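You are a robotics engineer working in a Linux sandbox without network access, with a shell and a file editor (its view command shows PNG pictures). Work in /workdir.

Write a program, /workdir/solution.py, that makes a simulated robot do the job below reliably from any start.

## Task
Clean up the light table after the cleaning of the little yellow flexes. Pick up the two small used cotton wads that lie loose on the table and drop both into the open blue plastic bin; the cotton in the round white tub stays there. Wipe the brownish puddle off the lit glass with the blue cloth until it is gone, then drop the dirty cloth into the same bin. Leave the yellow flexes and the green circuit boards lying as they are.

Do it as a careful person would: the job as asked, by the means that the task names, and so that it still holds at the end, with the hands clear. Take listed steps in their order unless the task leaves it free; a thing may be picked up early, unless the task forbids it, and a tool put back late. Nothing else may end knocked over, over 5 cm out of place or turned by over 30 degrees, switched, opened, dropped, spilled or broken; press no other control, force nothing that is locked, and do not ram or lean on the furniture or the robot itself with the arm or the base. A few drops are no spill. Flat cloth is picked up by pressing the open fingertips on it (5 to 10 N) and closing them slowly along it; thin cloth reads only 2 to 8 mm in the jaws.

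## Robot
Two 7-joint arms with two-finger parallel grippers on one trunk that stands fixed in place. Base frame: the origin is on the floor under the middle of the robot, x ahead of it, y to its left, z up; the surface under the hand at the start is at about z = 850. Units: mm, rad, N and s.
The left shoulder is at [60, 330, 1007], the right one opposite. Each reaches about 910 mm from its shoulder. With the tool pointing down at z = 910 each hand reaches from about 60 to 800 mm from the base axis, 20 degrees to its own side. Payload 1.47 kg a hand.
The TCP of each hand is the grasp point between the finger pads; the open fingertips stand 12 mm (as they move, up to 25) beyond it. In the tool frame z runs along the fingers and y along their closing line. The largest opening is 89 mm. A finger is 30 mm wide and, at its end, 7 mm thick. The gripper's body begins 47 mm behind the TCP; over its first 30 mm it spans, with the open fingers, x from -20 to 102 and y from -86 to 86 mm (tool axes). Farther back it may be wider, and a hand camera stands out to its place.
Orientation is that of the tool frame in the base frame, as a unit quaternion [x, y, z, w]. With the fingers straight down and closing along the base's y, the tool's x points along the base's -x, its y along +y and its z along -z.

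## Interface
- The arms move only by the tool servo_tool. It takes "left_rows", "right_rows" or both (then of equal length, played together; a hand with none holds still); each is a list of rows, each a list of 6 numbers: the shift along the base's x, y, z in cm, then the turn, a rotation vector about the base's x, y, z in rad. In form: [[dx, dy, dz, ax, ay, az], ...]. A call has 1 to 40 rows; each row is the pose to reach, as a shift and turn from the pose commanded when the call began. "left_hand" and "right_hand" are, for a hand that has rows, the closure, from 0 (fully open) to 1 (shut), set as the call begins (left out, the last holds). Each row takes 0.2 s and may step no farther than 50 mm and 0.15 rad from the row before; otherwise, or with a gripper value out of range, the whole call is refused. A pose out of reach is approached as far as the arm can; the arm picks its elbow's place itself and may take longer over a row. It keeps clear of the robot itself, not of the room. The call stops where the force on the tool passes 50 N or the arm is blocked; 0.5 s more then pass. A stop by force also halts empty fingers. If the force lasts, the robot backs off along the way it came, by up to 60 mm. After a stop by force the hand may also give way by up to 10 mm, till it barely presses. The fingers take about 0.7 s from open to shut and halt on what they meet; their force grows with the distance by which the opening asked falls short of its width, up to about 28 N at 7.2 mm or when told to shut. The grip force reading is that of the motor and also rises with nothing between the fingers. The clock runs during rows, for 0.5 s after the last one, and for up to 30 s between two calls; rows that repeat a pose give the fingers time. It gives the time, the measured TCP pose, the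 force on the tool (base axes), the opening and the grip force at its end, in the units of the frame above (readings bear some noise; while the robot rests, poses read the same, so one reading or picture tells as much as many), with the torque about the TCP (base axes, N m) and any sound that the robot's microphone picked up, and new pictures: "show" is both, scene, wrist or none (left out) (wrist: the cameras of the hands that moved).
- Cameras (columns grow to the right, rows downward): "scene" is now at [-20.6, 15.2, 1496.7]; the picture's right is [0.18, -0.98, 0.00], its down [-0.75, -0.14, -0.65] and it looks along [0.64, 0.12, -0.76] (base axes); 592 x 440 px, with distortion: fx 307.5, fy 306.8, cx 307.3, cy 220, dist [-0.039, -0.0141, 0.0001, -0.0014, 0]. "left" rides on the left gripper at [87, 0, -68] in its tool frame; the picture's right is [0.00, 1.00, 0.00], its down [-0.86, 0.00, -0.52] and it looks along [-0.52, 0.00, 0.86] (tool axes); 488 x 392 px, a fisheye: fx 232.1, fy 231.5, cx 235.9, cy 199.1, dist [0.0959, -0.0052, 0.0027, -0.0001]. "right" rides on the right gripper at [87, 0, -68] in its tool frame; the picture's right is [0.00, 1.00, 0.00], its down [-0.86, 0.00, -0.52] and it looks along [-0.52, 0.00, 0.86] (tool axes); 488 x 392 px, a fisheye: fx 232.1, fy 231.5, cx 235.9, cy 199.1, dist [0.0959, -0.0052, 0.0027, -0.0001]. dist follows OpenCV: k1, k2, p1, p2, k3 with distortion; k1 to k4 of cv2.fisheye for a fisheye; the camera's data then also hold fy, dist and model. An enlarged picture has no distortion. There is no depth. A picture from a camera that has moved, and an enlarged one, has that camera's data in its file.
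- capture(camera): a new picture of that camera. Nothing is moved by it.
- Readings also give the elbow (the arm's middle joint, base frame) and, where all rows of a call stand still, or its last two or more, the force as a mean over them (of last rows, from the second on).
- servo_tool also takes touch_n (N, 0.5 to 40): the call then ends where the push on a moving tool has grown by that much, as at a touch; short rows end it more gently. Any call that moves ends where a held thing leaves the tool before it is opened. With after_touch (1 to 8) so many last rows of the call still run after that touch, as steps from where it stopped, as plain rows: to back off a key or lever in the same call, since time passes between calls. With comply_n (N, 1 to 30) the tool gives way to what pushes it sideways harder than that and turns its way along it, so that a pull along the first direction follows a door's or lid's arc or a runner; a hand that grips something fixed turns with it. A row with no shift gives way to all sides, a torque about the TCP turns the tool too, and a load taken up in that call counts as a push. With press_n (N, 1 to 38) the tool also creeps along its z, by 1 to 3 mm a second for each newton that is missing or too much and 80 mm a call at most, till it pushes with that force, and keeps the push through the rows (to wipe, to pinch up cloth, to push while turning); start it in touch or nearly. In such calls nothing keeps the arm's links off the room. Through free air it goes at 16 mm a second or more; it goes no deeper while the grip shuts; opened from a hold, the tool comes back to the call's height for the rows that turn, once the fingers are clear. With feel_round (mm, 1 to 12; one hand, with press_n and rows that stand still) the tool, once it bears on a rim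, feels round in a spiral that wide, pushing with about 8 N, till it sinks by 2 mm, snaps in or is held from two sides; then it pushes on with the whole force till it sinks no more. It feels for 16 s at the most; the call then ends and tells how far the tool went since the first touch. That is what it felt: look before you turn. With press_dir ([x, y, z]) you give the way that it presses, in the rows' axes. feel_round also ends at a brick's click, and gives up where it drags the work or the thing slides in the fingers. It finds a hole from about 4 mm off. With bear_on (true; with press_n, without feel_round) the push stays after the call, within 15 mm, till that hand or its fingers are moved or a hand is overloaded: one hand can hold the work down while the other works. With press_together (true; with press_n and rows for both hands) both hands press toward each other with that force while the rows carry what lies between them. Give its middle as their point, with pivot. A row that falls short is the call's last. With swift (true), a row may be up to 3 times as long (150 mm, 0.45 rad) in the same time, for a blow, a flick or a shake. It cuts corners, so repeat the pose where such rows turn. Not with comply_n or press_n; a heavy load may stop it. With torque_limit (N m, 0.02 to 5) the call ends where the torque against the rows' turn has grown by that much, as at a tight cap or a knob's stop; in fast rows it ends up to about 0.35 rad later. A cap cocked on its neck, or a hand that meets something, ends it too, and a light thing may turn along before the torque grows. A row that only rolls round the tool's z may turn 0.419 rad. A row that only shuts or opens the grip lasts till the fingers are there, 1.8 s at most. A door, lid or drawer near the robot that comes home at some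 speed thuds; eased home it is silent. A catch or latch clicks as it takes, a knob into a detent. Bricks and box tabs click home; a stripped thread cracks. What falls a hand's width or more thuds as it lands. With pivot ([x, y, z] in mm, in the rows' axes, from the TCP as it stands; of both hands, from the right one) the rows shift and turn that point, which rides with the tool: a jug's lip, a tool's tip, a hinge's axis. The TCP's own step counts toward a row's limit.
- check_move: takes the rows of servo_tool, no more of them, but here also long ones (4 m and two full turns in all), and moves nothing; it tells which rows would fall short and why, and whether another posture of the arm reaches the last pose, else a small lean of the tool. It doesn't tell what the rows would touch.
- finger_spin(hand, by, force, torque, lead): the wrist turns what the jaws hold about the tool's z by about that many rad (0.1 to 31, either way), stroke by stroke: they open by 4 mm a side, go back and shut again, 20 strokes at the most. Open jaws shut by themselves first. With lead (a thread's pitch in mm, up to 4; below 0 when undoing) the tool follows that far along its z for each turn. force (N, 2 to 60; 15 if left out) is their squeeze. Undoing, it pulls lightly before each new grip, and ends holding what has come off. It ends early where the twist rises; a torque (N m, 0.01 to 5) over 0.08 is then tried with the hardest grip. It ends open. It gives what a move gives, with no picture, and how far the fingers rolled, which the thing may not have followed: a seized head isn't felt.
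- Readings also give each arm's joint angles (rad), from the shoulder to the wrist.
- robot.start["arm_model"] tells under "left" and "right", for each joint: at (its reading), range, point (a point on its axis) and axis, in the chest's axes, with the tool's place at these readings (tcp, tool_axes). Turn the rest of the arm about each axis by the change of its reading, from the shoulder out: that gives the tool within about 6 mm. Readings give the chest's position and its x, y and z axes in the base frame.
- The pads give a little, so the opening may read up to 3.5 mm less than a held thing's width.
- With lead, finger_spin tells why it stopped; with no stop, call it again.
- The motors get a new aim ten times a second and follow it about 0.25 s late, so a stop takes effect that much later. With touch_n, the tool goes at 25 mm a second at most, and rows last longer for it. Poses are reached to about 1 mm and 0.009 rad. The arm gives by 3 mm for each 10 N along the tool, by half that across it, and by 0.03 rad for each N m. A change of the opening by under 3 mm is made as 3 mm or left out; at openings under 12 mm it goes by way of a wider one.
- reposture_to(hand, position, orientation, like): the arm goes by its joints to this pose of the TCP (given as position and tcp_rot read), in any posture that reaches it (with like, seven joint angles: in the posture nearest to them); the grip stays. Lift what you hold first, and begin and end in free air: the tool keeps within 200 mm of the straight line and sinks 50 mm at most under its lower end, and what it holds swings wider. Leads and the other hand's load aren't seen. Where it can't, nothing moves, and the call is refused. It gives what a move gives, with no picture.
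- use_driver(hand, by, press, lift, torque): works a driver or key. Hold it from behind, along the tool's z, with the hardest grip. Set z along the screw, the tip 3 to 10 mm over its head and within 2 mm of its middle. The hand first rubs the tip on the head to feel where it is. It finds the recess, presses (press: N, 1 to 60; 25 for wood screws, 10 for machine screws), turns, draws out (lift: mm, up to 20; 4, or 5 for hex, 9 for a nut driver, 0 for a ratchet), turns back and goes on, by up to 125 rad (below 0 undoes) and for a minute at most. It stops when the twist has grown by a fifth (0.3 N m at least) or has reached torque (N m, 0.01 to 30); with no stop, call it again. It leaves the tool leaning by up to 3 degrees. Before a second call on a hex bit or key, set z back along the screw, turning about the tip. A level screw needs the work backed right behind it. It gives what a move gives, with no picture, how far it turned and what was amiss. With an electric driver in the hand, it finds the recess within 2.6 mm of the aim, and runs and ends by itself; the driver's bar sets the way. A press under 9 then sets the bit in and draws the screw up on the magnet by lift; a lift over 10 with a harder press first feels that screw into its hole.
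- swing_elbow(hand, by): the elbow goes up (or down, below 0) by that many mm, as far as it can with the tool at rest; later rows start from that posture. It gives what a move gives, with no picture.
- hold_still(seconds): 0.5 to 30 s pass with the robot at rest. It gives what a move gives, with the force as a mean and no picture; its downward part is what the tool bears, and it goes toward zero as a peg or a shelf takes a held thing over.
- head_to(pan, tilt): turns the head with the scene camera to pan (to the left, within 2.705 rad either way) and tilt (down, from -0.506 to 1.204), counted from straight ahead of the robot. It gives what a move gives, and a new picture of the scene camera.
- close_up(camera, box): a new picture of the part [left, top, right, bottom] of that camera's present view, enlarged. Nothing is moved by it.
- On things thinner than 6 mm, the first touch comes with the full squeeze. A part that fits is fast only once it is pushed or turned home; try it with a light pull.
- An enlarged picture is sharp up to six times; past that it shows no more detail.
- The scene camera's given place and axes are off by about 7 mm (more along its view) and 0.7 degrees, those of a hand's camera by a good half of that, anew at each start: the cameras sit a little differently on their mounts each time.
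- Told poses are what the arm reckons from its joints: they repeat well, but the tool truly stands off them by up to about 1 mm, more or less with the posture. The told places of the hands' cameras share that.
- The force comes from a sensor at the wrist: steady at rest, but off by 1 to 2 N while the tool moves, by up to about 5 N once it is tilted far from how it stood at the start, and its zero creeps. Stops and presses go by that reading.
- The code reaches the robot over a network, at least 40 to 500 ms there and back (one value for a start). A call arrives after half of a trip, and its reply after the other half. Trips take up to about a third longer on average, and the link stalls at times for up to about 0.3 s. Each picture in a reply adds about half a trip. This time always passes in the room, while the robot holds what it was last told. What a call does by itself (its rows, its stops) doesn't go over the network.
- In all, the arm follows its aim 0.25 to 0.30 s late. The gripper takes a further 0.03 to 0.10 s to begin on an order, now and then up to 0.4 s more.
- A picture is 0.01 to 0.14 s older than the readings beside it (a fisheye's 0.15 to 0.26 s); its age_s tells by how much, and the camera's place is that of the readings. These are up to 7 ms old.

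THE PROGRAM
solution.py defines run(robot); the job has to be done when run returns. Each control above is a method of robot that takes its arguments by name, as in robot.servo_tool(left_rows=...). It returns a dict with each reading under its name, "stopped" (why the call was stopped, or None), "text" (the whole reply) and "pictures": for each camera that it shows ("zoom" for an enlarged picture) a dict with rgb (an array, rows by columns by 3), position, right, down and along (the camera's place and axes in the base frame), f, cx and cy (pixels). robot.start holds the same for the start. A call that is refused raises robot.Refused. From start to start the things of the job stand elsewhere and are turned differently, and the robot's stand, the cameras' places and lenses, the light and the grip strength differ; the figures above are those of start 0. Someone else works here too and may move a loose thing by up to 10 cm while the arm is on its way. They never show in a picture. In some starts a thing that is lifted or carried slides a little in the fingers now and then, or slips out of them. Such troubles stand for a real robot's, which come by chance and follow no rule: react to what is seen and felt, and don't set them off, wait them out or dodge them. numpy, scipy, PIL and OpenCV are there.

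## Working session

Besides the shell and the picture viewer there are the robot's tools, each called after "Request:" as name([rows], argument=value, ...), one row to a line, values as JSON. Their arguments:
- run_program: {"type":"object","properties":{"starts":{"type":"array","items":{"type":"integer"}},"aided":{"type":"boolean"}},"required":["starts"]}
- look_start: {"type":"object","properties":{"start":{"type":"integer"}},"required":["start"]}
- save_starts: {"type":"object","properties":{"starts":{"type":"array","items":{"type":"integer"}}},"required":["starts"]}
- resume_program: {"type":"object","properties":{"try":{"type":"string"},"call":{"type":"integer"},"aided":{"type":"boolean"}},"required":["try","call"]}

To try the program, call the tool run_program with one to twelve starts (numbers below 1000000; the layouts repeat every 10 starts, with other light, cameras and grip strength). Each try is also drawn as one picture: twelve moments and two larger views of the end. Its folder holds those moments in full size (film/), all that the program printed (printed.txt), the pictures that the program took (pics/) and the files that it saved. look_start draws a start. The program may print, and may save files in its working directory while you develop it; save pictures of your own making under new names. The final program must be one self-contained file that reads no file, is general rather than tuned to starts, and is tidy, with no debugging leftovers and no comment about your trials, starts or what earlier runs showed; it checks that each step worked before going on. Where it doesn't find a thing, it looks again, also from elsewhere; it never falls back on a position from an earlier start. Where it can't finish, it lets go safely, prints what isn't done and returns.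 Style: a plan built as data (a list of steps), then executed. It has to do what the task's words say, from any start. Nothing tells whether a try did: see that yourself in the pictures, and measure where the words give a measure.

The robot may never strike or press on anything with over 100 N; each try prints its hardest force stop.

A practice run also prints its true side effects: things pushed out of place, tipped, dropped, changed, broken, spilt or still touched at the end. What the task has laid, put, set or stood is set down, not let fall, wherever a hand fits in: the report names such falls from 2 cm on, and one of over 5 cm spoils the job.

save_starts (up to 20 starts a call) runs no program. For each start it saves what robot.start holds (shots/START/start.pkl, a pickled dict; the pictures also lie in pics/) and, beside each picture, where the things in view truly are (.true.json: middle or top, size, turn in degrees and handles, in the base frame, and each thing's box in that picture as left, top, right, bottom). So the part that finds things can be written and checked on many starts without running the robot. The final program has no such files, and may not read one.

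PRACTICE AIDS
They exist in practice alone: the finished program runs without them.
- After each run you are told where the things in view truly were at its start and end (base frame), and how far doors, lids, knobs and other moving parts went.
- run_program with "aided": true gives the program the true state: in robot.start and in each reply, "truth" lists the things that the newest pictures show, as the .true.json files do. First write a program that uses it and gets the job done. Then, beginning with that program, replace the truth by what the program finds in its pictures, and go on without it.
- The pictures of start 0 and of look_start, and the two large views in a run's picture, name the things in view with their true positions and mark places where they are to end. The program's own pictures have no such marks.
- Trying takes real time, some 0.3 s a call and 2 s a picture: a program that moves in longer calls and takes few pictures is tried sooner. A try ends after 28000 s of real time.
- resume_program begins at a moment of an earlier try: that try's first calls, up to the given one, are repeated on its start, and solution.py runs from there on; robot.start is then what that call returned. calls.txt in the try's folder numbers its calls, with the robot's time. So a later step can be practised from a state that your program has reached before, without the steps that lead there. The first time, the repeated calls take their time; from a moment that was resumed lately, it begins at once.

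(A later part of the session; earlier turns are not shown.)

```bash
cd /workdir && wc -l src/*.py && cat src/10_head.py src/20_pictures.py src/30_wads.py
```

```text
   26 src/10_head.py
   91 src/20_pictures.py
   69 src/30_wads.py
  135 src/40_bin.py
   26 src/50_glass.py
  142 src/60_geometry.py
  189 src/65_planning.py
  184 src/70_body.py
  407 src/80_job.py
   33 src/90_plan.py
 1302 total
"""Clean up the light table: bin the two loose cotton wads, wipe up the puddle, bin the cloth.

Lengths are in mm, angles in rad and forces in N; places are in the robot's base frame.
"""
import functools
import itertools
import math
from collections import namedtuple
from itertools import product

import cv2
import numpy as np
from scipy import ndimage
from scipy.optimize import minimize
from scipy.spatial import cKDTree
from scipy.spatial.transform import Rotation

TABLE = 850.0                   # height of the glass and of the mat before it
WAD_COUNT = 2
WAD_Z = TABLE + 4               # height of a lying wad's middle
BIN_LENGTH, BIN_WIDTH, BIN_HEIGHT = 235.0, 150.0, 125.0
BIN_WALL = 11.0                 # thickness of its walls with their ledge
BIN_LIP = 62.0                  # height of the bin's low front wall
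RIM = TABLE + BIN_HEIGHT
GLASS_CELL = 1.5                # grain of the maps of the glass


# ---------------------------------------------------------------- pictures

def project(pic, points):
    """Columns and rows at which a picture shows these points; far negative if out of its view."""
    ray = np.asarray(points, float) - pic["position"]
    x, y, z = ray @ pic["right"], ray @ pic["down"], ray @ pic["along"]
    off = np.maximum(np.hypot(x, y), 1e-9)
    angle = np.arctan2(off, z)
    k = pic.get("dist")
    if pic.get("model") == "fisheye":
        in_view = angle < 1.08
        a2 = angle ** 2
        radius = angle * (1 + a2 * (k[0] + a2 * (k[1] + a2 * (k[2] + a2 * k[3]))))
        u, v = x / off * radius, y / off * radius
    else:
        in_view = angle < 0.95
        depth = np.where(in_view, z, 1e9)
        u, v = x / depth, y / depth
        if k is not None:
            r2 = u * u + v * v
            gain = 1 + r2 * (k[0] + r2 * (k[1] + r2 * k[4]))
            u, v = (u * gain + 2 * k[2] * u * v + k[3] * (r2 + 2 * u * u),
                    v * gain + 2 * k[3] * u * v + k[2] * (r2 + 2 * v * v))
    return (np.where(in_view, pic["f"] * u + pic["cx"], -999.0),
            np.where(in_view, pic.get("fy", pic["f"]) * v + pic["cy"], -999.0))


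def in_the_clear(pic, u, v):
    """Which pixels are free of what a hand's camera sees of the hand itself, and of its blind corners."""
    rows, columns = pic["rgb"].shape[:2]
    if pic.get("model") != "fisheye":
        return np.ones(np.shape(u), bool)
    return (v < 0.57 * rows) & (np.hypot(u - columns / 2, v - rows / 2) < 0.54 * columns)


def tones(rgb):
    """Log brightness, redness and blueness: differences of these do not depend on the exposure."""
    red, green, blue = np.moveaxis(np.log(rgb.astype(np.float32) + 6), -1, 0)
    return np.dstack([(red + green + blue) / 3, red - green, blue - green])


def disc(radius):
    size = 2 * int(round(radius)) + 1
    return cv2.getStructuringElement(cv2.MORPH_ELLIPSE, (size, size))


def opened(mask, radius):
    return cv2.morphologyEx(mask.astype(np.uint8), cv2.MORPH_OPEN, disc(radius)) > 0


def grown(mask, radius):
    return cv2.distanceTransform((~mask).astype(np.uint8), cv2.DIST_L2, 5) <= radius


def blobs(mask, least):
    """The connected parts of a mask that have at least so many cells, the largest first."""
    _, labels, stats, _ = cv2.connectedComponentsWithStats(mask.astype(np.uint8))
    order = 1 + np.argsort(-stats[1:, cv2.CC_STAT_AREA])
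    return [labels == k for k in order if stats[k, cv2.CC_STAT_AREA] >= least]


def at_height(xy, z):
    xy = np.asarray(xy, float)
    return np.concatenate([xy, np.full(xy.shape[:-1] + (1,), float(z))], axis=-1)


class TopView:
    """A picture redrawn on a level plane, in square cells, about a given middle."""

    def __init__(self, pic, middle, half, cell, z=TABLE):
        axes = [m + np.arange(-h, h, cell) for m, h in zip(middle, np.broadcast_to(half, 2))]
        self.xy = np.dstack(np.meshgrid(*axes, indexing="ij"))
        self.cell = cell
        u, v = (a.astype(np.float32) for a in project(pic, at_height(self.xy, z)))
        rows, columns = pic["rgb"].shape[:2]
        self.seen = (u > 0) & (v > 0) & (u < columns - 1) & (v < rows - 1) & in_the_clear(pic, u, v)
        self.rgb = cv2.remap(pic["rgb"], u, v, cv2.INTER_LINEAR, borderMode=cv2.BORDER_REPLICATE)
        self.tones = cv2.GaussianBlur(tones(self.rgb), (0, 0), max(0.8, 0.7 / cell))

    def lit(self):
        """Where the lit glass shows."""
        light = self.tones[..., 0]
        level = np.percentile(light[self.seen], 97) if self.seen.any() else 0.0
        return self.seen & (light > max(level - 0.42, math.log(115))) & (self.tones[..., 1] > -0.2)

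    def sample(self, layer, xy):
        """The values of a layer at these places; nought outside the view."""
        cells = (np.asarray(xy) - self.xy[0, 0]) / self.cell
        return ndimage.map_coordinates(layer.astype(np.float32), np.moveaxis(cells, -1, 0), order=0)


# ---------------------------------------------------------------- finding the wads

Wad = namedtuple("Wad", "middle points contrast width length fill")
RING = 19.0                     # a circle this far from a wad's middle lies wholly on its background


def stands_out(patch, background, lit):
    """How unlike a grey patch its background is: lit, much darker, or coloured. From 1 on it counts.

    Cotton in the white tub has none of these round it.
    """
    light, red, blue = np.moveaxis(background - patch, -1, 0)
    return np.maximum.reduce([lit * light / 0.14, -light / 0.55, -blue / 0.18, -red / 0.25])


def find_wads(view):
    """The loose cotton wads in a top view, the clearest first."""
    kernel = disc(4.5 / view.cell).astype(np.float32)
    inner = cv2.filter2D(view.tones, -1, kernel / kernel.sum())
    lit = view.lit()
    angles = np.arange(16) * math.pi / 8
    ring = np.rint(RING / view.cell * np.c_[np.cos(angles), np.sin(angles)]).astype(int)
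    contrast = np.partition([stands_out(inner, np.roll(view.tones, -step, (0, 1)), np.roll(lit, -step, (0, 1)))
                             for step in ring], 1, axis=0)[1]
    light, red, blue = np.moveaxis(inner, -1, 0)
    grey = (light > math.log(42)) & (np.abs(red + 0.03) < 0.17) & (blue > -0.02) & (blue < 0.48)
    whole = ~grown(np.pad(~view.seen, 1, constant_values=True), RING / view.cell + 3)[1:-1, 1:-1]
    wads = []
    for core in blobs((contrast > 1) & grey & whole, 8 / view.cell ** 2):
        centre = ndimage.maximum_position(ndimage.distance_transform_edt(core))
        wad = cut_out(view, centre, inner[centre], ring, lit, contrast[centre])
        if (wad and 14 <= wad.width <= 30 and 17 <= wad.length <= min(38, 2 * wad.width)
                and 0.55 < wad.fill < 0.84 and not has_stalk(view, wad, lit)
                and all(np.linalg.norm(wad.middle - other.middle) > 12 for other in wads)):
            wads.append(wad)
    return sorted(wads, key=lambda wad: -wad.contrast)


def cut_out(view, centre, colour, ring, lit, contrast):
    """Part a grey patch from its background and measure it."""
    reach = np.abs(ring).max() + 2
    window = tuple(slice(c - reach, c + reach + 1) for c in centre)
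    near = view.tones[window]
    on_ring = tuple((ring + reach).T)
    backgrounds = near[on_ring][stands_out(colour, near[on_ring], lit[window][on_ring]) > 1]
    like_patch = np.linalg.norm(near - colour, axis=-1)
    like_background = np.linalg.norm(near[:, :, None] - backgrounds, axis=-1).min(axis=-1)
    labels, _ = ndimage.label(opened(ndimage.binary_fill_holes(like_patch < like_background), 2.5 / view.cell))
    if not labels[reach, reach]:
        return None
    mask = labels == labels[reach, reach]
    points = view.xy[window][mask]
    width, length = np.sort(cv2.minAreaRect(points.astype(np.float32))[1]) + view.cell
    return Wad(points.mean(axis=0), points, float(contrast), width, length,
               len(points) * view.cell ** 2 / (width * length))


def has_stalk(view, patch, lit):
    """Whether a thin stick leads away from a patch, which makes it the head of a swab."""
    light = view.tones[..., 0]
    thin = cv2.morphologyEx(light, cv2.MORPH_BLACKHAT, disc(4 / view.cell)) > 0.25
    thin &= grown(lit, 5 / view.cell)
    for angle in np.arange(0, 2 * math.pi, 0.05):
        along = patch.middle + np.arange(20, 45)[:, None] * [math.cos(angle), math.sin(angle)]
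        if view.sample(thin, along).mean() > 0.85:
            return True
    return False
```

```bash
cd /workdir && cat src/40_bin.py src/50_glass.py
```

```text
# ---------------------------------------------------------------- finding the bin and the cloth

def bin_blue(tone):
    _, red, blue = np.moveaxis(tone, -1, 0)
    return (blue > 0.5) & (blue - red > 0.75) & (blue + 0.56 * red > 0.33)


def cloth_blue(tone):
    light, red, blue = np.moveaxis(tone, -1, 0)
    return (light > 3.5) & (blue > 0.34) & (red < -0.26) & (blue - red > 0.64) & ~bin_blue(tone)


class Bin:
    """The bin's place on the table; its heading points along it, out of its low end."""

    def __init__(self, x, y, heading):
        self.middle, self.heading = np.array([x, y]), heading
        self.axes = np.array([[math.cos(heading), math.sin(heading)], [-math.sin(heading), math.cos(heading)]])

    def local(self, xy):
        return (np.asarray(xy)[..., :2] - self.middle) @ self.axes.T

    def world(self, local):
        return np.asarray(local) @ self.axes + self.middle

    def holds(self, xy, margin=0.0):
        return (np.abs(self.local(xy)) < np.array([BIN_LENGTH, BIN_WIDTH]) / 2 + margin).all(axis=-1)

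    def distance(self, points):
        """Distance of points from the bin's walls."""
        beyond = np.abs(self.local(points)) - np.array([BIN_LENGTH, BIN_WIDTH]) / 2
        level = np.linalg.norm(np.maximum(beyond, 0), axis=-1) + np.maximum(-beyond.max(axis=-1) - BIN_WALL, 0)
        return np.hypot(level, np.maximum(points[..., 2] - RIM, 0))

    def hides(self, eye, points):
        """Which points the bin hides from an eye."""
        sight = points + np.linspace(0, 1, 60).reshape((-1,) + (1,) * points.ndim) * (eye - points)
        return (self.holds(sight, 5) & (sight[..., 2] < RIM)).any(axis=0)

    def faces(self):
        """Outlines of the four walls."""
        corners = self.world(np.array([[1, 1], [-1, 1], [-1, -1], [1, -1]]) * [BIN_LENGTH / 2, BIN_WIDTH / 2])
        share = np.linspace(0, 1, 7)[:-1, None]
        loops = [at_height(corners, TABLE)]
        for k, top in enumerate([RIM, RIM, RIM, TABLE + BIN_LIP]):
            a, b = corners[k], corners[(k + 1) % 4]
            loops.append(np.array([[*a, TABLE], [*b, TABLE], [*b, top], [*a, top]]))
        loops = np.array(loops)
        edges = loops[:, :, None] + share * (np.roll(loops, -1, axis=1) - loops)[:, :, None]
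        return edges.reshape(len(loops), -1, 3)


def point_at(pic, u, v, z):
    """Where the ray through a pixel meets a height."""
    def miss(xy):
        column, row = project(pic, at_height(xy, z))
        return (column - u) ** 2 + (row - v) ** 2
    ahead = pic["position"] + pic["along"] * (z - pic["position"][2]) / pic["along"][2]
    simplex = ahead[:2] + np.array([[0, 0], [60, 0], [0, 60]])
    return minimize(miss, ahead[:2], method="Nelder-Mead", options={"initial_simplex": simplex}).x


class BinFit:
    """The bin's outline laid over the deep blue of a picture.

    A place is x, y, heading, and how much farther off the camera is than it is said to be.
    """

    def __init__(self, pic):
        self.pic = pic
        tone = cv2.GaussianBlur(tones(pic["rgb"]), (0, 0), 1.2)
        v, u = np.indices(tone.shape[:2])
        clear = in_the_clear(pic, u, v)
        parts = blobs(opened(bin_blue(tone) & clear, 2), 1200)
        self.blue = bin_blue(tone) & clear & (grown(parts[0], 25) if parts else False)
        self.worth = np.where(self.blue, 1.0, -1.0 * (clear & ~opened(cloth_blue(tone), 2))).astype(np.float32)

    def misfit(self, place):
        """From -1 for a perfect fit upward."""
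        toward = np.r_[place[:2], RIM] - self.pic["position"]
        outline = Bin(*place[:3]).faces() + place[3] * toward / np.linalg.norm(toward)
        drawn = np.zeros(self.worth.shape, np.uint8)
        for u, v in zip(*project(self.pic, outline)):
            if (u > -900).sum() > 2:
                cv2.fillPoly(drawn, [np.rint(np.c_[u, v][u > -900] * 16).astype(np.int32)], 1, shift=4)
        return 3e-5 * place[3] ** 2 - float(self.worth[drawn > 0].sum()) / max(self.blue.sum(), 1)

    def refine(self, place, stride):
        simplex = np.vstack([place, place + np.diag([stride, stride, stride / 100, 5])])
        return minimize(self.misfit, place, method="Nelder-Mead",
                        options={"initial_simplex": simplex, "xatol": 0.2, "fatol": 2e-4})


def find_bin(pic):
    """The bin in a picture that shows all of it, or None."""
    fit = BinFit(pic)
    if not fit.blue.any():
        return None
    row, column = ndimage.center_of_mass(fit.blue)
    middle = point_at(pic, column, row, TABLE + BIN_HEIGHT / 2)
    guesses = sorted((np.r_[middle, heading, 0] for heading in np.arange(16) * math.pi / 8), key=fit.misfit)[:4]
    best = min((fit.refine(guess, 20) for guess in guesses), key=lambda result: result.fun)
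    best = min((fit.refine(best.x + [0, 0, turn, 0], 6) for turn in (0, math.pi)), key=lambda result: result.fun)
    return Bin(*best.x[:3]) if best.fun < -0.7 else None


def bin_is_at(pic, bin_):
    """Whether a picture of a part of the bin agrees with its known place."""
    fit, place = BinFit(pic), np.r_[bin_.middle, bin_.heading, 0]
    known, best = fit.misfit(place), fit.refine(place, 8)
    return known < -0.55 and (known < best.fun + 0.05 or np.linalg.norm(best.x[:2] - bin_.middle) < 15)


def find_cloth(view, least=2000):
    """The places that the cloth covers in a top view, or None."""
    mask = cv2.morphologyEx((cloth_blue(view.tones) & view.seen).astype(np.uint8), cv2.MORPH_CLOSE, disc(2))
    parts = blobs(opened(mask, 6 / view.cell), least / view.cell ** 2)
    return view.xy[ndimage.binary_fill_holes(parts[0])] if parts else None


def wads_on_floor(view, floor):
    """How many wads lie on the bin's floor: they are the only grey things there."""
    light, red, blue = np.moveaxis(view.tones, -1, 0)
    grey = floor & (blue - red < 0.5) & (light > np.median(light[floor]) - 0.1)
    return sum(1 + (part.sum() * view.cell ** 2 > 520) for part in blobs(opened(grey, 3), 100))


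def cloth_on_floor(view, floor):
    """Whether the cloth lies on the bin's floor, whose blue is much deeper."""
    _, red, blue = np.moveaxis(view.tones, -1, 0)
    depth = blue - red
    paler = floor & (depth < np.percentile(depth[floor], 75) - 0.2)
    return opened(paler, 3).sum() * view.cell ** 2 > 3000


# ---------------------------------------------------------------- finding the puddle and what lies about

def find_liquid(view):
    """Where brownish liquid tints the lit glass: it is darker and less blue than the glass round it."""
    light, red, blue = np.moveaxis(view.tones, -1, 0)
    lit = view.lit()
    if lit.sum() * view.cell ** 2 < 4000:
        return np.zeros_like(lit)
    glass = lit & (light >= np.percentile(light[lit], 35))
    dimmer = np.median(light[glass]) - light
    warm = blue - red < max(np.median((blue - red)[glass]) - 0.11, 0.17)
    tinted = view.seen & (dimmer > 0.12) & (dimmer < 0.6) & warm & (blue > -0.12) & (red > -0.12)
    return opened(tinted, 2.5 / view.cell)


def find_things(view):
    """Where flexes, boards and other things lie, in a view of the glass from above."""
    _, red, blue = np.moveaxis(view.tones, -1, 0)
    lit = view.lit()
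    on_glass = ndimage.binary_closing(np.pad(lit, 40, mode="edge"), disc(6), int(round(3 / view.cell)))
    on_glass = on_glass[40:-40, 40:-40] & ~lit
    yellow_or_green = (blue < -0.45) | ((red < -0.3) & (blue < 0.15))
    return opened(view.seen & (on_glass | yellow_or_green) & ~bin_blue(view.tones) & ~find_liquid(view),
                  1 / view.cell)
```

```bash
cd /workdir && cat src/60_geometry.py src/65_planning.py
```

```text
# ---------------------------------------------------------------- the hand's shape and reach
# A pose is [x, y, z, yaw, lean x, lean y]: the TCP's place, the hand's turn about the vertical,
# and the way and the angle by which the fingers point off straight down.

SIDE = {"left": 1, "right": -1}
OTHER = {"left": "right", "right": "left"}
DOWN = Rotation.from_quat([0, 1, 0, 0])
CAMERA = np.array([87.0, 0.0, -68.0])       # in the tool frame
FULL_OPENING = 89.0
ARM_STRETCH = 636.0                         # from shoulder to wrist, with a little in reserve
WRIST_BEHIND, WRIST_ASIDE = 247.0, 76.0     # the wrist's offset from the TCP
ALOFT = RIM + 30                            # a travelling hand keeps all of itself and its load above this


def pose_at(xy, z, yaw, lean=(0, 0)):
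    return np.array([xy[0], xy[1], z, yaw, lean[0], lean[1]], float)


def attitude(pose):
    return Rotation.from_rotvec([pose[5], -pose[4], 0]) * Rotation.from_rotvec([0, 0, pose[3]]) * DOWN


def lean_of(direction):
    level = np.hypot(*direction[:2])
    return direction[:2] / max(level, 1e-9) * math.atan2(level, -direction[2])


def unit(angle):
    return np.array([math.cos(angle), math.sin(angle)])


def shoulder(hand):
    return np.array([60.0, 330.0 * SIDE[hand], 1007.0])


def wrist_turn(hand, xy, yaw):
    """How far the last joint stands from its lower stop, roughly, for a yaw at a place."""
    x, y = np.asarray(xy)[:2] - shoulder(hand)[:2]
    return SIDE[hand] * (yaw - math.atan2(y, x))


def yaws_for(hand, xy, step=math.pi / 12, phase=0.0):
    """The yaws, a step apart, that the wrist can take at a place."""
    count = int(2 * math.pi / step) + 4
    yaws = phase % step + step * np.arange(-count, count + 1)
    return [yaw for yaw in yaws if 0.15 <= wrist_turn(hand, xy, yaw) <= 5.35]


def in_reach(hand, pose):
    axis = attitude(pose).apply([0, 0, 1])
    flange = pose[:3] - WRIST_BEHIND * axis - shoulder(hand)
    along = flange @ axis
    return math.hypot(along, np.linalg.norm(flange - along * axis) - WRIST_ASIDE) <= ARM_STRETCH


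def leaned_to_reach(hand, pose, most=1.05):
    """The pose with the least outward lean added that brings it into reach, or None."""
    outward = pose[:2] - shoulder(hand)[:2]
    for extra in np.arange(0, most + 1e-6, 0.035):
        leaned = pose + np.r_[0, 0, 0, 0, extra * outward / np.linalg.norm(outward)]
        if in_reach(hand, leaned):
            return leaned
    return None


def tip_length(opening):
    """How far the fingertips stand beyond the TCP."""
    return float(np.interp(opening, [0, 22, 45, 67, 89], [24.8, 25.5, 23.8, 19.7, 12.4]))


@functools.lru_cache(maxsize=None)
def hand_shape(opening):
    """Points on the outside of the hand in the tool frame; the fingertips' corners come first."""
    tip, finger, knuckle = tip_length(opening), opening / 2 + 8, 49 + 0.41 * opening
    points = [[x, y, tip] for x, y in product((-16, 16), (-finger, finger))]
    parts = [(tip - 9, tip - 45, (-16, 16), finger + 7),        # from z, to z, span in x, half width in y
             (tip - 45, tip - 57, (-14, 14), finger + 17),
             (tip - 57, tip - 95, (-10, 10), knuckle + 4),
             (-45, -80, (-28, 28), 52),                         # the body
             (-80, -110, (-32, 32), 52),
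             (-110, -190, (-39, 39), 54),
             (-190, -250, (-56, 56), 56),
             (-80, -128, (-59, -30), 18),                       # the block on its back
             (-110, -135, (30, 48), 7),                         # the camera and its stalk
             (-99, -125, (48, 64), 7),
             (-88, -115, (64, 80), 7),
             (-62, -102, (72, 111), 16)]
    for front, back, (x0, x1), half in parts:
        xs, ys = np.linspace(x0, x1, 2 + int((x1 - x0) / 14)), np.linspace(-half, half, 2 + int(half / 7))
        rim = [(x, y) for x, y in product(xs, ys) if x in (x0, x1) or abs(y) == half]
        points += [[x, y, z] for z in np.linspace(front, back, 2 + int((front - back) / 16)) for x, y in rim]
    return np.array(points)


def hand_points(pose, opening):
    return pose[:3] + attitude(pose).apply(hand_shape(round(opening)))


def on_table(xy, yaw, lean, opening):
    """The pose in which the fingertips, with their middle over xy, just touch the table."""
    pose = pose_at(xy, 0, yaw, lean)
    tips = attitude(pose).apply(hand_shape(round(opening))[:4])
    pose[:2] -= tips[:, :2].mean(axis=0)
    pose[2] = TABLE - tips[:, 2].min()
    return pose


def backed_off(pose, distance):
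    return pose - np.r_[attitude(pose).apply([0, 0, distance]), 0, 0, 0]


def aloft(hand, xy, yaw, hang=0.0):
    """A pose in reach over a place, with the hand and what hangs from it above the bin; or None."""
    z = ALOFT + max(hang, 26)
    for _ in range(6):
        pose = leaned_to_reach(hand, pose_at(xy, z, yaw))
        if pose is None:
            return None
        short = ALOFT - hand_points(pose, 45)[:, 2].min()
        if short < 1:
            return pose
        z += short + 2
    return None


def looking(eye, target, yaw, ahead):
    """The pose that puts the hand's camera at an eye point, the target that angle ahead of the fingers' way."""
    pose = pose_at(eye, eye[2], yaw, lean_of(target - eye) - ahead * unit(yaw))
    pose[:3] -= attitude(pose).apply(CAMERA)
    return pose


def between(poses, step, turn=0.13):
    """The poses along straight lines through the given ones, no farther apart than a step and a turn."""
    path = []
    for a, b in zip(poses, poses[1:]):
        angle = abs(b[3] - a[3]) + np.linalg.norm(b[4:] - a[4:])
        count = max(1, math.ceil(np.linalg.norm(b[:3] - a[:3]) / step), math.ceil(angle / turn))
        path += [a + (b - a) * k / count for k in range(1, count + 1)]
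    return path


# ---------------------------------------------------------------- choosing poses

class Setback(Exception):
    """Something did not go as planned; the step may be tried again."""


Grasp = namedtuple("Grasp", "hover near touch opening")
Load = namedtuple("Load", "name hand grasp hang half_length")   # it hangs so far down and so far along the tool's x
LEANS = [np.zeros(2)] + [angle * unit(k * math.pi / 6) for angle in (0.12, 0.22, 0.33, 0.45) for k in range(12)]
BIN_GAP = 8.0                   # the least room that is left between the hand and the bin


def bin_room(bin_, poses, opening):
    return min(bin_.distance(hand_points(pose, opening)).min() for pose in poses)


def crowding(room, enough):
    """A cost that grows from 0 to 1 as the room shrinks from enough to nothing, and on beyond that."""
    return max(0.0, 1 - room / enough) ** 2


def room_round(things, xy, yaw, half_length, half_width):
    """Distance of the nearest thing from a rectangle under the hand; negative inside it."""
    if not len(things):
        return 1e3
    offsets = things - xy
    beyond = np.abs(np.c_[offsets @ unit(yaw), offsets @ unit(yaw + math.pi / 2)]) - [half_length, half_width]
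    return float((np.linalg.norm(np.maximum(beyond, 0), axis=1) + np.minimum(beyond.max(axis=1), 0)).min())


def best_grasp(hand, bin_, options, aim):
    """Of the options (cost, place, yaw, opening), leaned as needed, the best that clears the bin on its way.

    A lean costs the more, the higher it lifts the fingertips' edge off the table at the place aimed at.
    """
    leans = np.array(LEANS)
    costs = np.array([cost + 4 * np.linalg.norm(leans, axis=1)
                      + 0.4 * (16 * np.abs(leans @ unit(yaw)) + 30 * np.abs(leans @ unit(yaw + math.pi / 2))
                               + leans @ (aim - xy))
                      for cost, xy, yaw, _ in options])
    best, best_cost = None, math.inf
    for k, m in zip(*np.unravel_index(np.argsort(costs, axis=None), costs.shape)):
        if costs[k, m] >= best_cost:
            break
        _, xy, yaw, opening = options[k]
        touch = on_table(xy, yaw, leans[m], opening)
        near = backed_off(touch, 24)
        room = bin_room(bin_, [touch], opening)
        if room < BIN_GAP or costs[k, m] + 4 * crowding(room, 30) >= best_cost or not in_reach(hand, near):
            continue
        for aside in (away_from(bin_, near[:2]), 0):
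            hover = aloft(hand, near[:2] + aside, yaw)
            if hover is not None:
                on_the_way = min(room, bin_room(bin_, between([hover, near], 10), opening))
                cost = costs[k, m] + 4 * crowding(on_the_way, 30)
                if on_the_way >= BIN_GAP and cost < best_cost:
                    best, best_cost = Grasp(hover, near, touch, opening), cost
    if best is None:
        raise Setback("there is no room for the hand there")
    return best


def away_from(bin_, xy):
    """A shift off the bin's wall for a place that is close to it."""
    half = np.array([BIN_LENGTH, BIN_WIDTH]) / 2
    outward = xy - bin_.world(np.clip(bin_.local(xy), -half, half))
    gap = np.linalg.norm(outward)
    return outward / max(gap, 1e-6) * np.clip(70 - gap, 0, 40)


def plan_wad_grasp(hand, bin_, wad, things):
    """Fingers on both sides of the wad, as far as can be from the things beside it."""
    options = []
    for yaw in yaws_for(hand, wad.middle):
        along, across = unit(yaw), unit(yaw + math.pi / 2)
        spread = (wad.points - wad.middle) @ across
        middle = wad.middle + across * (spread.max() + spread.min()) / 2
        for shift, slack in product((0, -3, 3, -6, 6), (9, 5)):
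            xy, opening = middle + shift * along, np.ptp(spread) + 2 * slack
            room = room_round(things, xy, yaw, 16, opening / 2 + 8)
            cost = (6 * crowding(room, 10) + 0.012 * shift ** 2 + 0.1 * (9 - slack) + 0.01 * opening
                    + 0.05 * wrist_turn(hand, xy, yaw))
            options.append((cost, xy, yaw, opening))
    return best_grasp(hand, bin_, options, wad.middle)


def plan_cloth_grasp(hand, bin_, cloth, things):
    """A pinch in the cloth's middle, square to its edges where there is room for that."""
    middle = cloth[np.argmin(np.linalg.norm(cloth - cloth.mean(axis=0), axis=1))]
    edge = math.radians(cv2.minAreaRect(cloth.astype(np.float32))[2])
    options = []
    for yaw in yaws_for(hand, middle, phase=edge):
        for shift, opening in product([(0, 0), (12, 0), (-12, 0), (0, 12), (0, -12)], (FULL_OPENING, 70)):
            xy = middle + shift
            room = room_round(things, xy, yaw, 16, opening / 2 + 8)
            cost = (abs(math.sin(2 * (yaw - edge))) + 0.04 * np.linalg.norm(shift) + 0.02 * (FULL_OPENING - opening)
                    + 6 * crowding(room, 10) + 0.05 * wrist_turn(hand, xy, yaw))
            options.append((cost, xy, yaw, opening))
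    return best_grasp(hand, bin_, options, middle)


def plan_drop(hand, bin_, yaw_now, load, opening):
    """The poses over the bin and as deep in it as the hand fits; a long load lies along the bin."""
    best, best_cost = None, math.inf
    step = math.pi if load.half_length else math.pi / 2
    spots = (-8, -25, 15) if load.half_length else (-15, -45, 20)
    for (rank, spot), skew in product(enumerate(spots), (0, -0.25, 0.25)):
        xy = bin_.world([spot, 0])
        for yaw in yaws_for(hand, xy, step, bin_.heading + skew):
            hover = aloft(hand, xy, yaw, load.hang)
            for tip_z in np.arange(RIM - 65, ALOFT, 10) if hover is not None else ():
                pose = leaned_to_reach(hand, pose_at(xy, tip_z + 25, yaw))
                if pose is None:
                    continue
                pose[:2] -= attitude(pose).apply([0, 0, 25])[:2]
                cost = tip_z / 50 + rank + 3 * abs(skew) + 0.25 * abs(yaw - yaw_now) + 3 * np.linalg.norm(pose[4:])
                if cost < best_cost and bin_room(bin_, between([hover, pose], 20), opening) >= 14:
                    best, best_cost = (hover, pose), cost
    if best is None:
        raise Setback("the bin is out of reach")
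    return best


def plan_wipe(hand, bin_, load, liquid, things):
    """Lanes across the liquid, broadside on, that keep the hand off the bin and the cloth off the things."""
    middle = liquid.mean(axis=0)
    best, best_cost = None, math.inf
    for yaw, (inset, overrun) in product(yaws_for(hand, middle), [(15, 5), (22, -5), (30, -15), (45, -25)]):
        axes = np.array([unit(yaw), unit(yaw + math.pi / 2)])
        local = (liquid - middle) @ axes.T
        centre = (local.min(axis=0) + local.max(axis=0)) / 2
        half = np.maximum(np.ptp(local, axis=0) / 2 + [-inset, overrun], [0, 15])
        lanes = np.linspace(-half[0], half[0], 1 + math.ceil(2 * half[0] / 22))
        stops = np.array([[lane, end * half[1]] for lane in lanes for end in (-1, 1)])
        for shift in [np.zeros(2)] + [12 * unit(k * math.pi / 2) for k in range(4)]:
            places = middle + shift + (centre + stops) @ axes
            missed = (np.abs(local - centre - shift @ axes.T) > half + [25, 10]).any(axis=1).mean()
            room = room_round(things, places.mean(axis=0), yaw, half[0] + load.half_length, half[1] + 50)
            rough = 5 * missed + 6 * crowding(room, 20) + 0.05 * wrist_turn(hand, middle, yaw)
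            for lean in LEANS:
                cost = rough + 6 * np.linalg.norm(lean)
                if cost >= best_cost:
                    break
                poses = [on_table(xy, yaw, lean, 7) for xy in places]
                room = bin_room(bin_, [poses[k] for k in (0, 1, -2, -1)], 7)
                cost += 4 * crowding(room, 45)
                if (room >= BIN_GAP + 5 and cost < best_cost
                        and all(in_reach(hand, backed_off(pose, 30)) for pose in poses)):
                    best, best_cost = poses, cost
    if best is None:
        raise Setback("there is no room to wipe")
    return best


def plan_glass_view(hand, bin_, middle):
    """A slanting look from the robot's side: only so does the lamp shine behind all of the glass."""
    spots = at_height(middle + np.array(list(product((-50, 0, 50), repeat=2))), TABLE)
    best, best_cost = None, math.inf
    for aside, height in product(range(-320, 321, 80), (270, 330)):
        eye = np.r_[middle + [-0.75 * height - 40, aside], TABLE + height]
        hidden = bin_.hides(eye, spots).mean()
        for yaw in yaws_for(hand, eye, math.pi / 6):
            pose = looking(eye, at_height(middle, TABLE), yaw, 0.3)
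            lean = np.linalg.norm(pose[4:])
            cost = 10 * hidden + lean + abs(aside) / 500 + height / 500 + max(0, -SIDE[hand] * pose[1]) / 100
            if (cost < best_cost and lean < 0.9 and in_reach(hand, pose)
                    and hand_points(pose, FULL_OPENING)[:, 2].min() > ALOFT):
                best, best_cost = pose, cost
    if best is None:
        raise Setback("the glass cannot be seen from anywhere")
    return best


def plan_top_view(hand, xy, height, yaw_now, before=0.0, unlike=None):
    """A look down on a place, if wanted with a yaw that is unlike a given one by a quarter turn or more."""
    best, best_cost = None, math.inf
    for yaw in yaws_for(hand, xy):
        pose = leaned_to_reach(hand, pose_at(xy + (CAMERA[0] - before) * unit(yaw), TABLE + height + CAMERA[2], yaw))
        if pose is None or (unlike is not None and math.cos(yaw - unlike) > 0.05):
            continue
        cost = 8 * np.linalg.norm(pose[4:]) + 0.3 * abs(yaw - yaw_now)
        if (cost < best_cost and 0.15 <= wrist_turn(hand, pose, yaw) <= 5.35
                and hand_points(pose, 45)[:, 2].min() > ALOFT - 5):
            best, best_cost = pose, cost
    if best is None:
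        raise Setback("that place is out of reach")
    return best
```

```bash
cd /workdir && cat src/70_body.py
```

```text
# ---------------------------------------------------------------- moving and looking

class Body:
    """The robot's controls in terms of poses, with its latest readings."""

    def __init__(self, robot):
        self.robot = robot
        self.readings = dict(robot.start)
        self.camera_shift = {hand: np.zeros(3) for hand in SIDE}    # of each hand's camera, in the tool frame
        self.parked = set()
        self.empty_grip = {}                                        # each hand's opening and force, shut on nothing

    def call(self, control, **arguments):
        try:
            reply = getattr(self.robot, control)(**arguments)
        except self.robot.Refused as refusal:
            raise Setback(f"{control} was refused: {refusal}") from refusal
        self.readings.update(reply)
        return reply

    def rotation(self, hand):
        return Rotation.from_quat(self.readings[hand + "_tcp_rot"])

    def opening(self, hand):
        return self.readings[hand + "_grip_width"]

    def squeeze(self, hand):
        return self.readings[hand + "_finger_force"]

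    def holds_something(self, hand):
        """Whether the shut fingers read wider or harder than they do with nothing between them."""
        opening, squeeze = self.empty_grip[hand]
        return self.opening(hand) > opening + 1.0 or self.squeeze(hand) > 1.1 * squeeze

    def pose(self, hand):
        position, rotation = self.readings[hand + "_position"], self.rotation(hand)
        lean = lean_of(rotation.apply([0, 0, 1]))
        yaw = (Rotation.from_rotvec([-lean[1], lean[0], 0]) * rotation * DOWN.inv()).as_rotvec()[2]
        wound = self.readings[hand + "_joint angles"][6] + math.pi - 0.3
        yaw += SIDE[hand] * 2 * math.pi * round((wound - wrist_turn(hand, position, yaw)) / (2 * math.pi))
        return pose_at(position, position[2], yaw, lean)

    def rows(self, hand, path):
        origin, back = self.pose(hand)[:3], self.rotation(hand).inv()
        return [np.r_[(pose[:3] - origin) / 10, (attitude(pose) * back).as_rotvec()].tolist() for pose in path]

    def legs(self, hand, poses, step):
        """The way through the poses, cut into pieces that fit one call each."""
        path = between([self.pose(hand)] + list(poses), step)
        count = math.ceil(len(path) / 38) if abs(path[-1][3] - path[0][3]) < 2.8 else math.ceil(len(path) / 20)
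        return [list(leg) + [leg[-1]] for leg in np.array_split(path, count)]

    def move(self, hand, poses, step=40.0, opening=None, **options):
        """Go straight through the poses; gives why the arm stopped early, or None."""
        self.parked.discard(hand)
        if opening is not None:
            options[hand + "_hand"] = closure(opening)
        for leg in self.legs(hand, poses, step):
            stopped = self.call("servo_tool", **{hand + "_rows": self.rows(hand, leg)}, **options)["stopped"]
            if stopped:
                return stopped
        return None

    def grip(self, hand, opening, rows=3, **options):
        self.call("servo_tool", **{hand + "_rows": [[0.0] * 6] * rows, hand + "_hand": closure(opening)}, **options)

    def miss(self, hand, pose):
        """How far the hand is from a pose, a turn counted at 100 mm from the TCP."""
        angle = (attitude(pose) * self.rotation(hand).inv()).magnitude()
        return np.linalg.norm(self.pose(hand)[:3] - pose[:3]) + 100 * angle

    def travel(self, hand, pose, step=40.0, opening=None):
        """Go to a pose in the free air above the bin, in another posture of the arm if need be."""
        self.park(OTHER[hand])
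        self.fly(hand, pose, step, opening)

    def fly(self, hand, pose, step=40.0, opening=None):
        for _ in range(4):
            stopped = self.move(hand, [pose], step, opening)
            if abs(self.readings[hand + "_joint angles"][0]) > 2.7 and not self.mirror_shoulder(hand):
                self.move(hand, [resting(hand)], step)
                self.mirror_shoulder(hand)
            if self.miss(hand, pose) < 10:
                return
        raise Setback(f"the {hand} arm does not get there ({stopped})")

    def mirror_shoulder(self, hand):
        """Take the shoulder's other posture, half a turn round its first joint; gives whether that could be done."""
        first, second, third, *rest = self.readings[hand + "_joint angles"]
        like = [first - math.copysign(math.pi, first), -second,
                float(np.clip(third - math.copysign(math.pi, third), -2.8, 2.8)), *rest]
        try:
            self.call("reposture_to", hand=hand, position=self.readings[hand + "_position"],
                      orientation=self.readings[hand + "_tcp_rot"], like=like)
        except Setback:
            return False
        return True

    def rise(self, hand, hang=0.0):
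        """Back out along the fingers and go up, till the hand and its load are above the bin."""
        pose = self.pose(hand)
        if min(hand_points(pose, self.opening(hand))[:, 2].min(), pose[2] - hang) < ALOFT - 10:
            out = backed_off(pose, 25)
            top = aloft(hand, out[:2], pose[3], hang)
            upright = pose_at(out, max(out[2], ALOFT + max(hang, 26)), pose[3], pose[4:])
            self.move(hand, [out, upright if top is None or in_reach(hand, upright) else top], 20)

    def park(self, hand, opening=None):
        if hand not in self.parked:
            self.rise(hand)
            self.fly(hand, resting(hand), 45, opening)
            self.parked.add(hand)

    def make_ready(self, hand):
        """Park a hand, in the posture from which it can reach across, and feel its empty grip."""
        self.park(hand, opening=0)
        if self.readings[hand + "_joint angles"][1] < 0:
            self.mirror_shoulder(hand)
        self.grip(hand, 0)
        self.empty_grip[hand] = self.opening(hand), self.squeeze(hand)

    def lower(self, hand, pose):
        """Go down gently, and stop at anything that is in the way."""
        stopped = self.move(hand, [pose], 10, touch_n=7)
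        if self.miss(hand, pose) > 8:
            raise Setback(f"the {hand} hand met something on its way down ({stopped})")

    def touch_down(self, hand, pose, give):
        """Feel for the table, on which the fingers stand in that pose; it may be met up to `give` higher."""
        for _ in range(2):
            stopped = self.move(hand, [backed_off(pose, -8)], 2, touch_n=2.5)
            if self.pose(hand)[2] - pose[2] < give and stopped:
                return
        raise Setback("the fingers did not meet the table where it should be")

    def picture(self, camera):
        return self.corrected(camera, self.call("capture", camera=camera)["pictures"][camera])

    def close_up(self, camera, points):
        """An enlarged picture of the part of a camera's view that shows these points."""
        whole = self.lens(camera)
        u, v = project(whole, points)
        rows, columns = whole["rgb"].shape[:2]
        u, v = u[u > -900], v[u > -900]
        if len(u) < 2:
            raise Setback("the place is not in the camera's view")
        box = np.clip([u.min(), v.min(), u.max(), v.max()], 0, [columns, rows] * 2).round().astype(int)
        if min(box[2:] - box[:2]) < 20:
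            raise Setback("the place is not in the camera's view")
        return self.corrected(camera, self.call("close_up", camera=camera, box=box.tolist())["pictures"]["zoom"])

    def lens(self, camera):
        """A camera's data for where it is now, without taking a picture."""
        if camera == "scene":
            return self.head_picture
        start = self.robot.start
        pic = dict(start["pictures"][camera])
        turn = self.rotation(camera) * Rotation.from_quat(start[camera + "_tcp_rot"]).inv()
        pic.update({axis: turn.apply(pic[axis]) for axis in ("right", "down", "along")})
        pic["position"] = self.pose(camera)[:3] + self.rotation(camera).apply(CAMERA)
        return pic

    def corrected(self, camera, pic):
        if camera == "scene":
            return pic
        return dict(pic, position=pic["position"] + self.rotation(camera).apply(self.camera_shift[camera]))

    def turn_head(self, pan, tilt):
        self.head_picture = self.call("head_to", pan=pan, tilt=tilt)["pictures"]["scene"]
        return self.head_picture


def resting(hand):
    return pose_at([290, 450 * SIDE[hand]], 1190, 0.55 * SIDE[hand])


def closure(opening):
    return float(np.clip(1 - opening / FULL_OPENING, 0, 1))


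def square(xy, half, z=TABLE):
    return at_height(np.asarray(xy) + np.asarray(half) * np.array(list(product((-1, 0, 1), repeat=2))), z)
```

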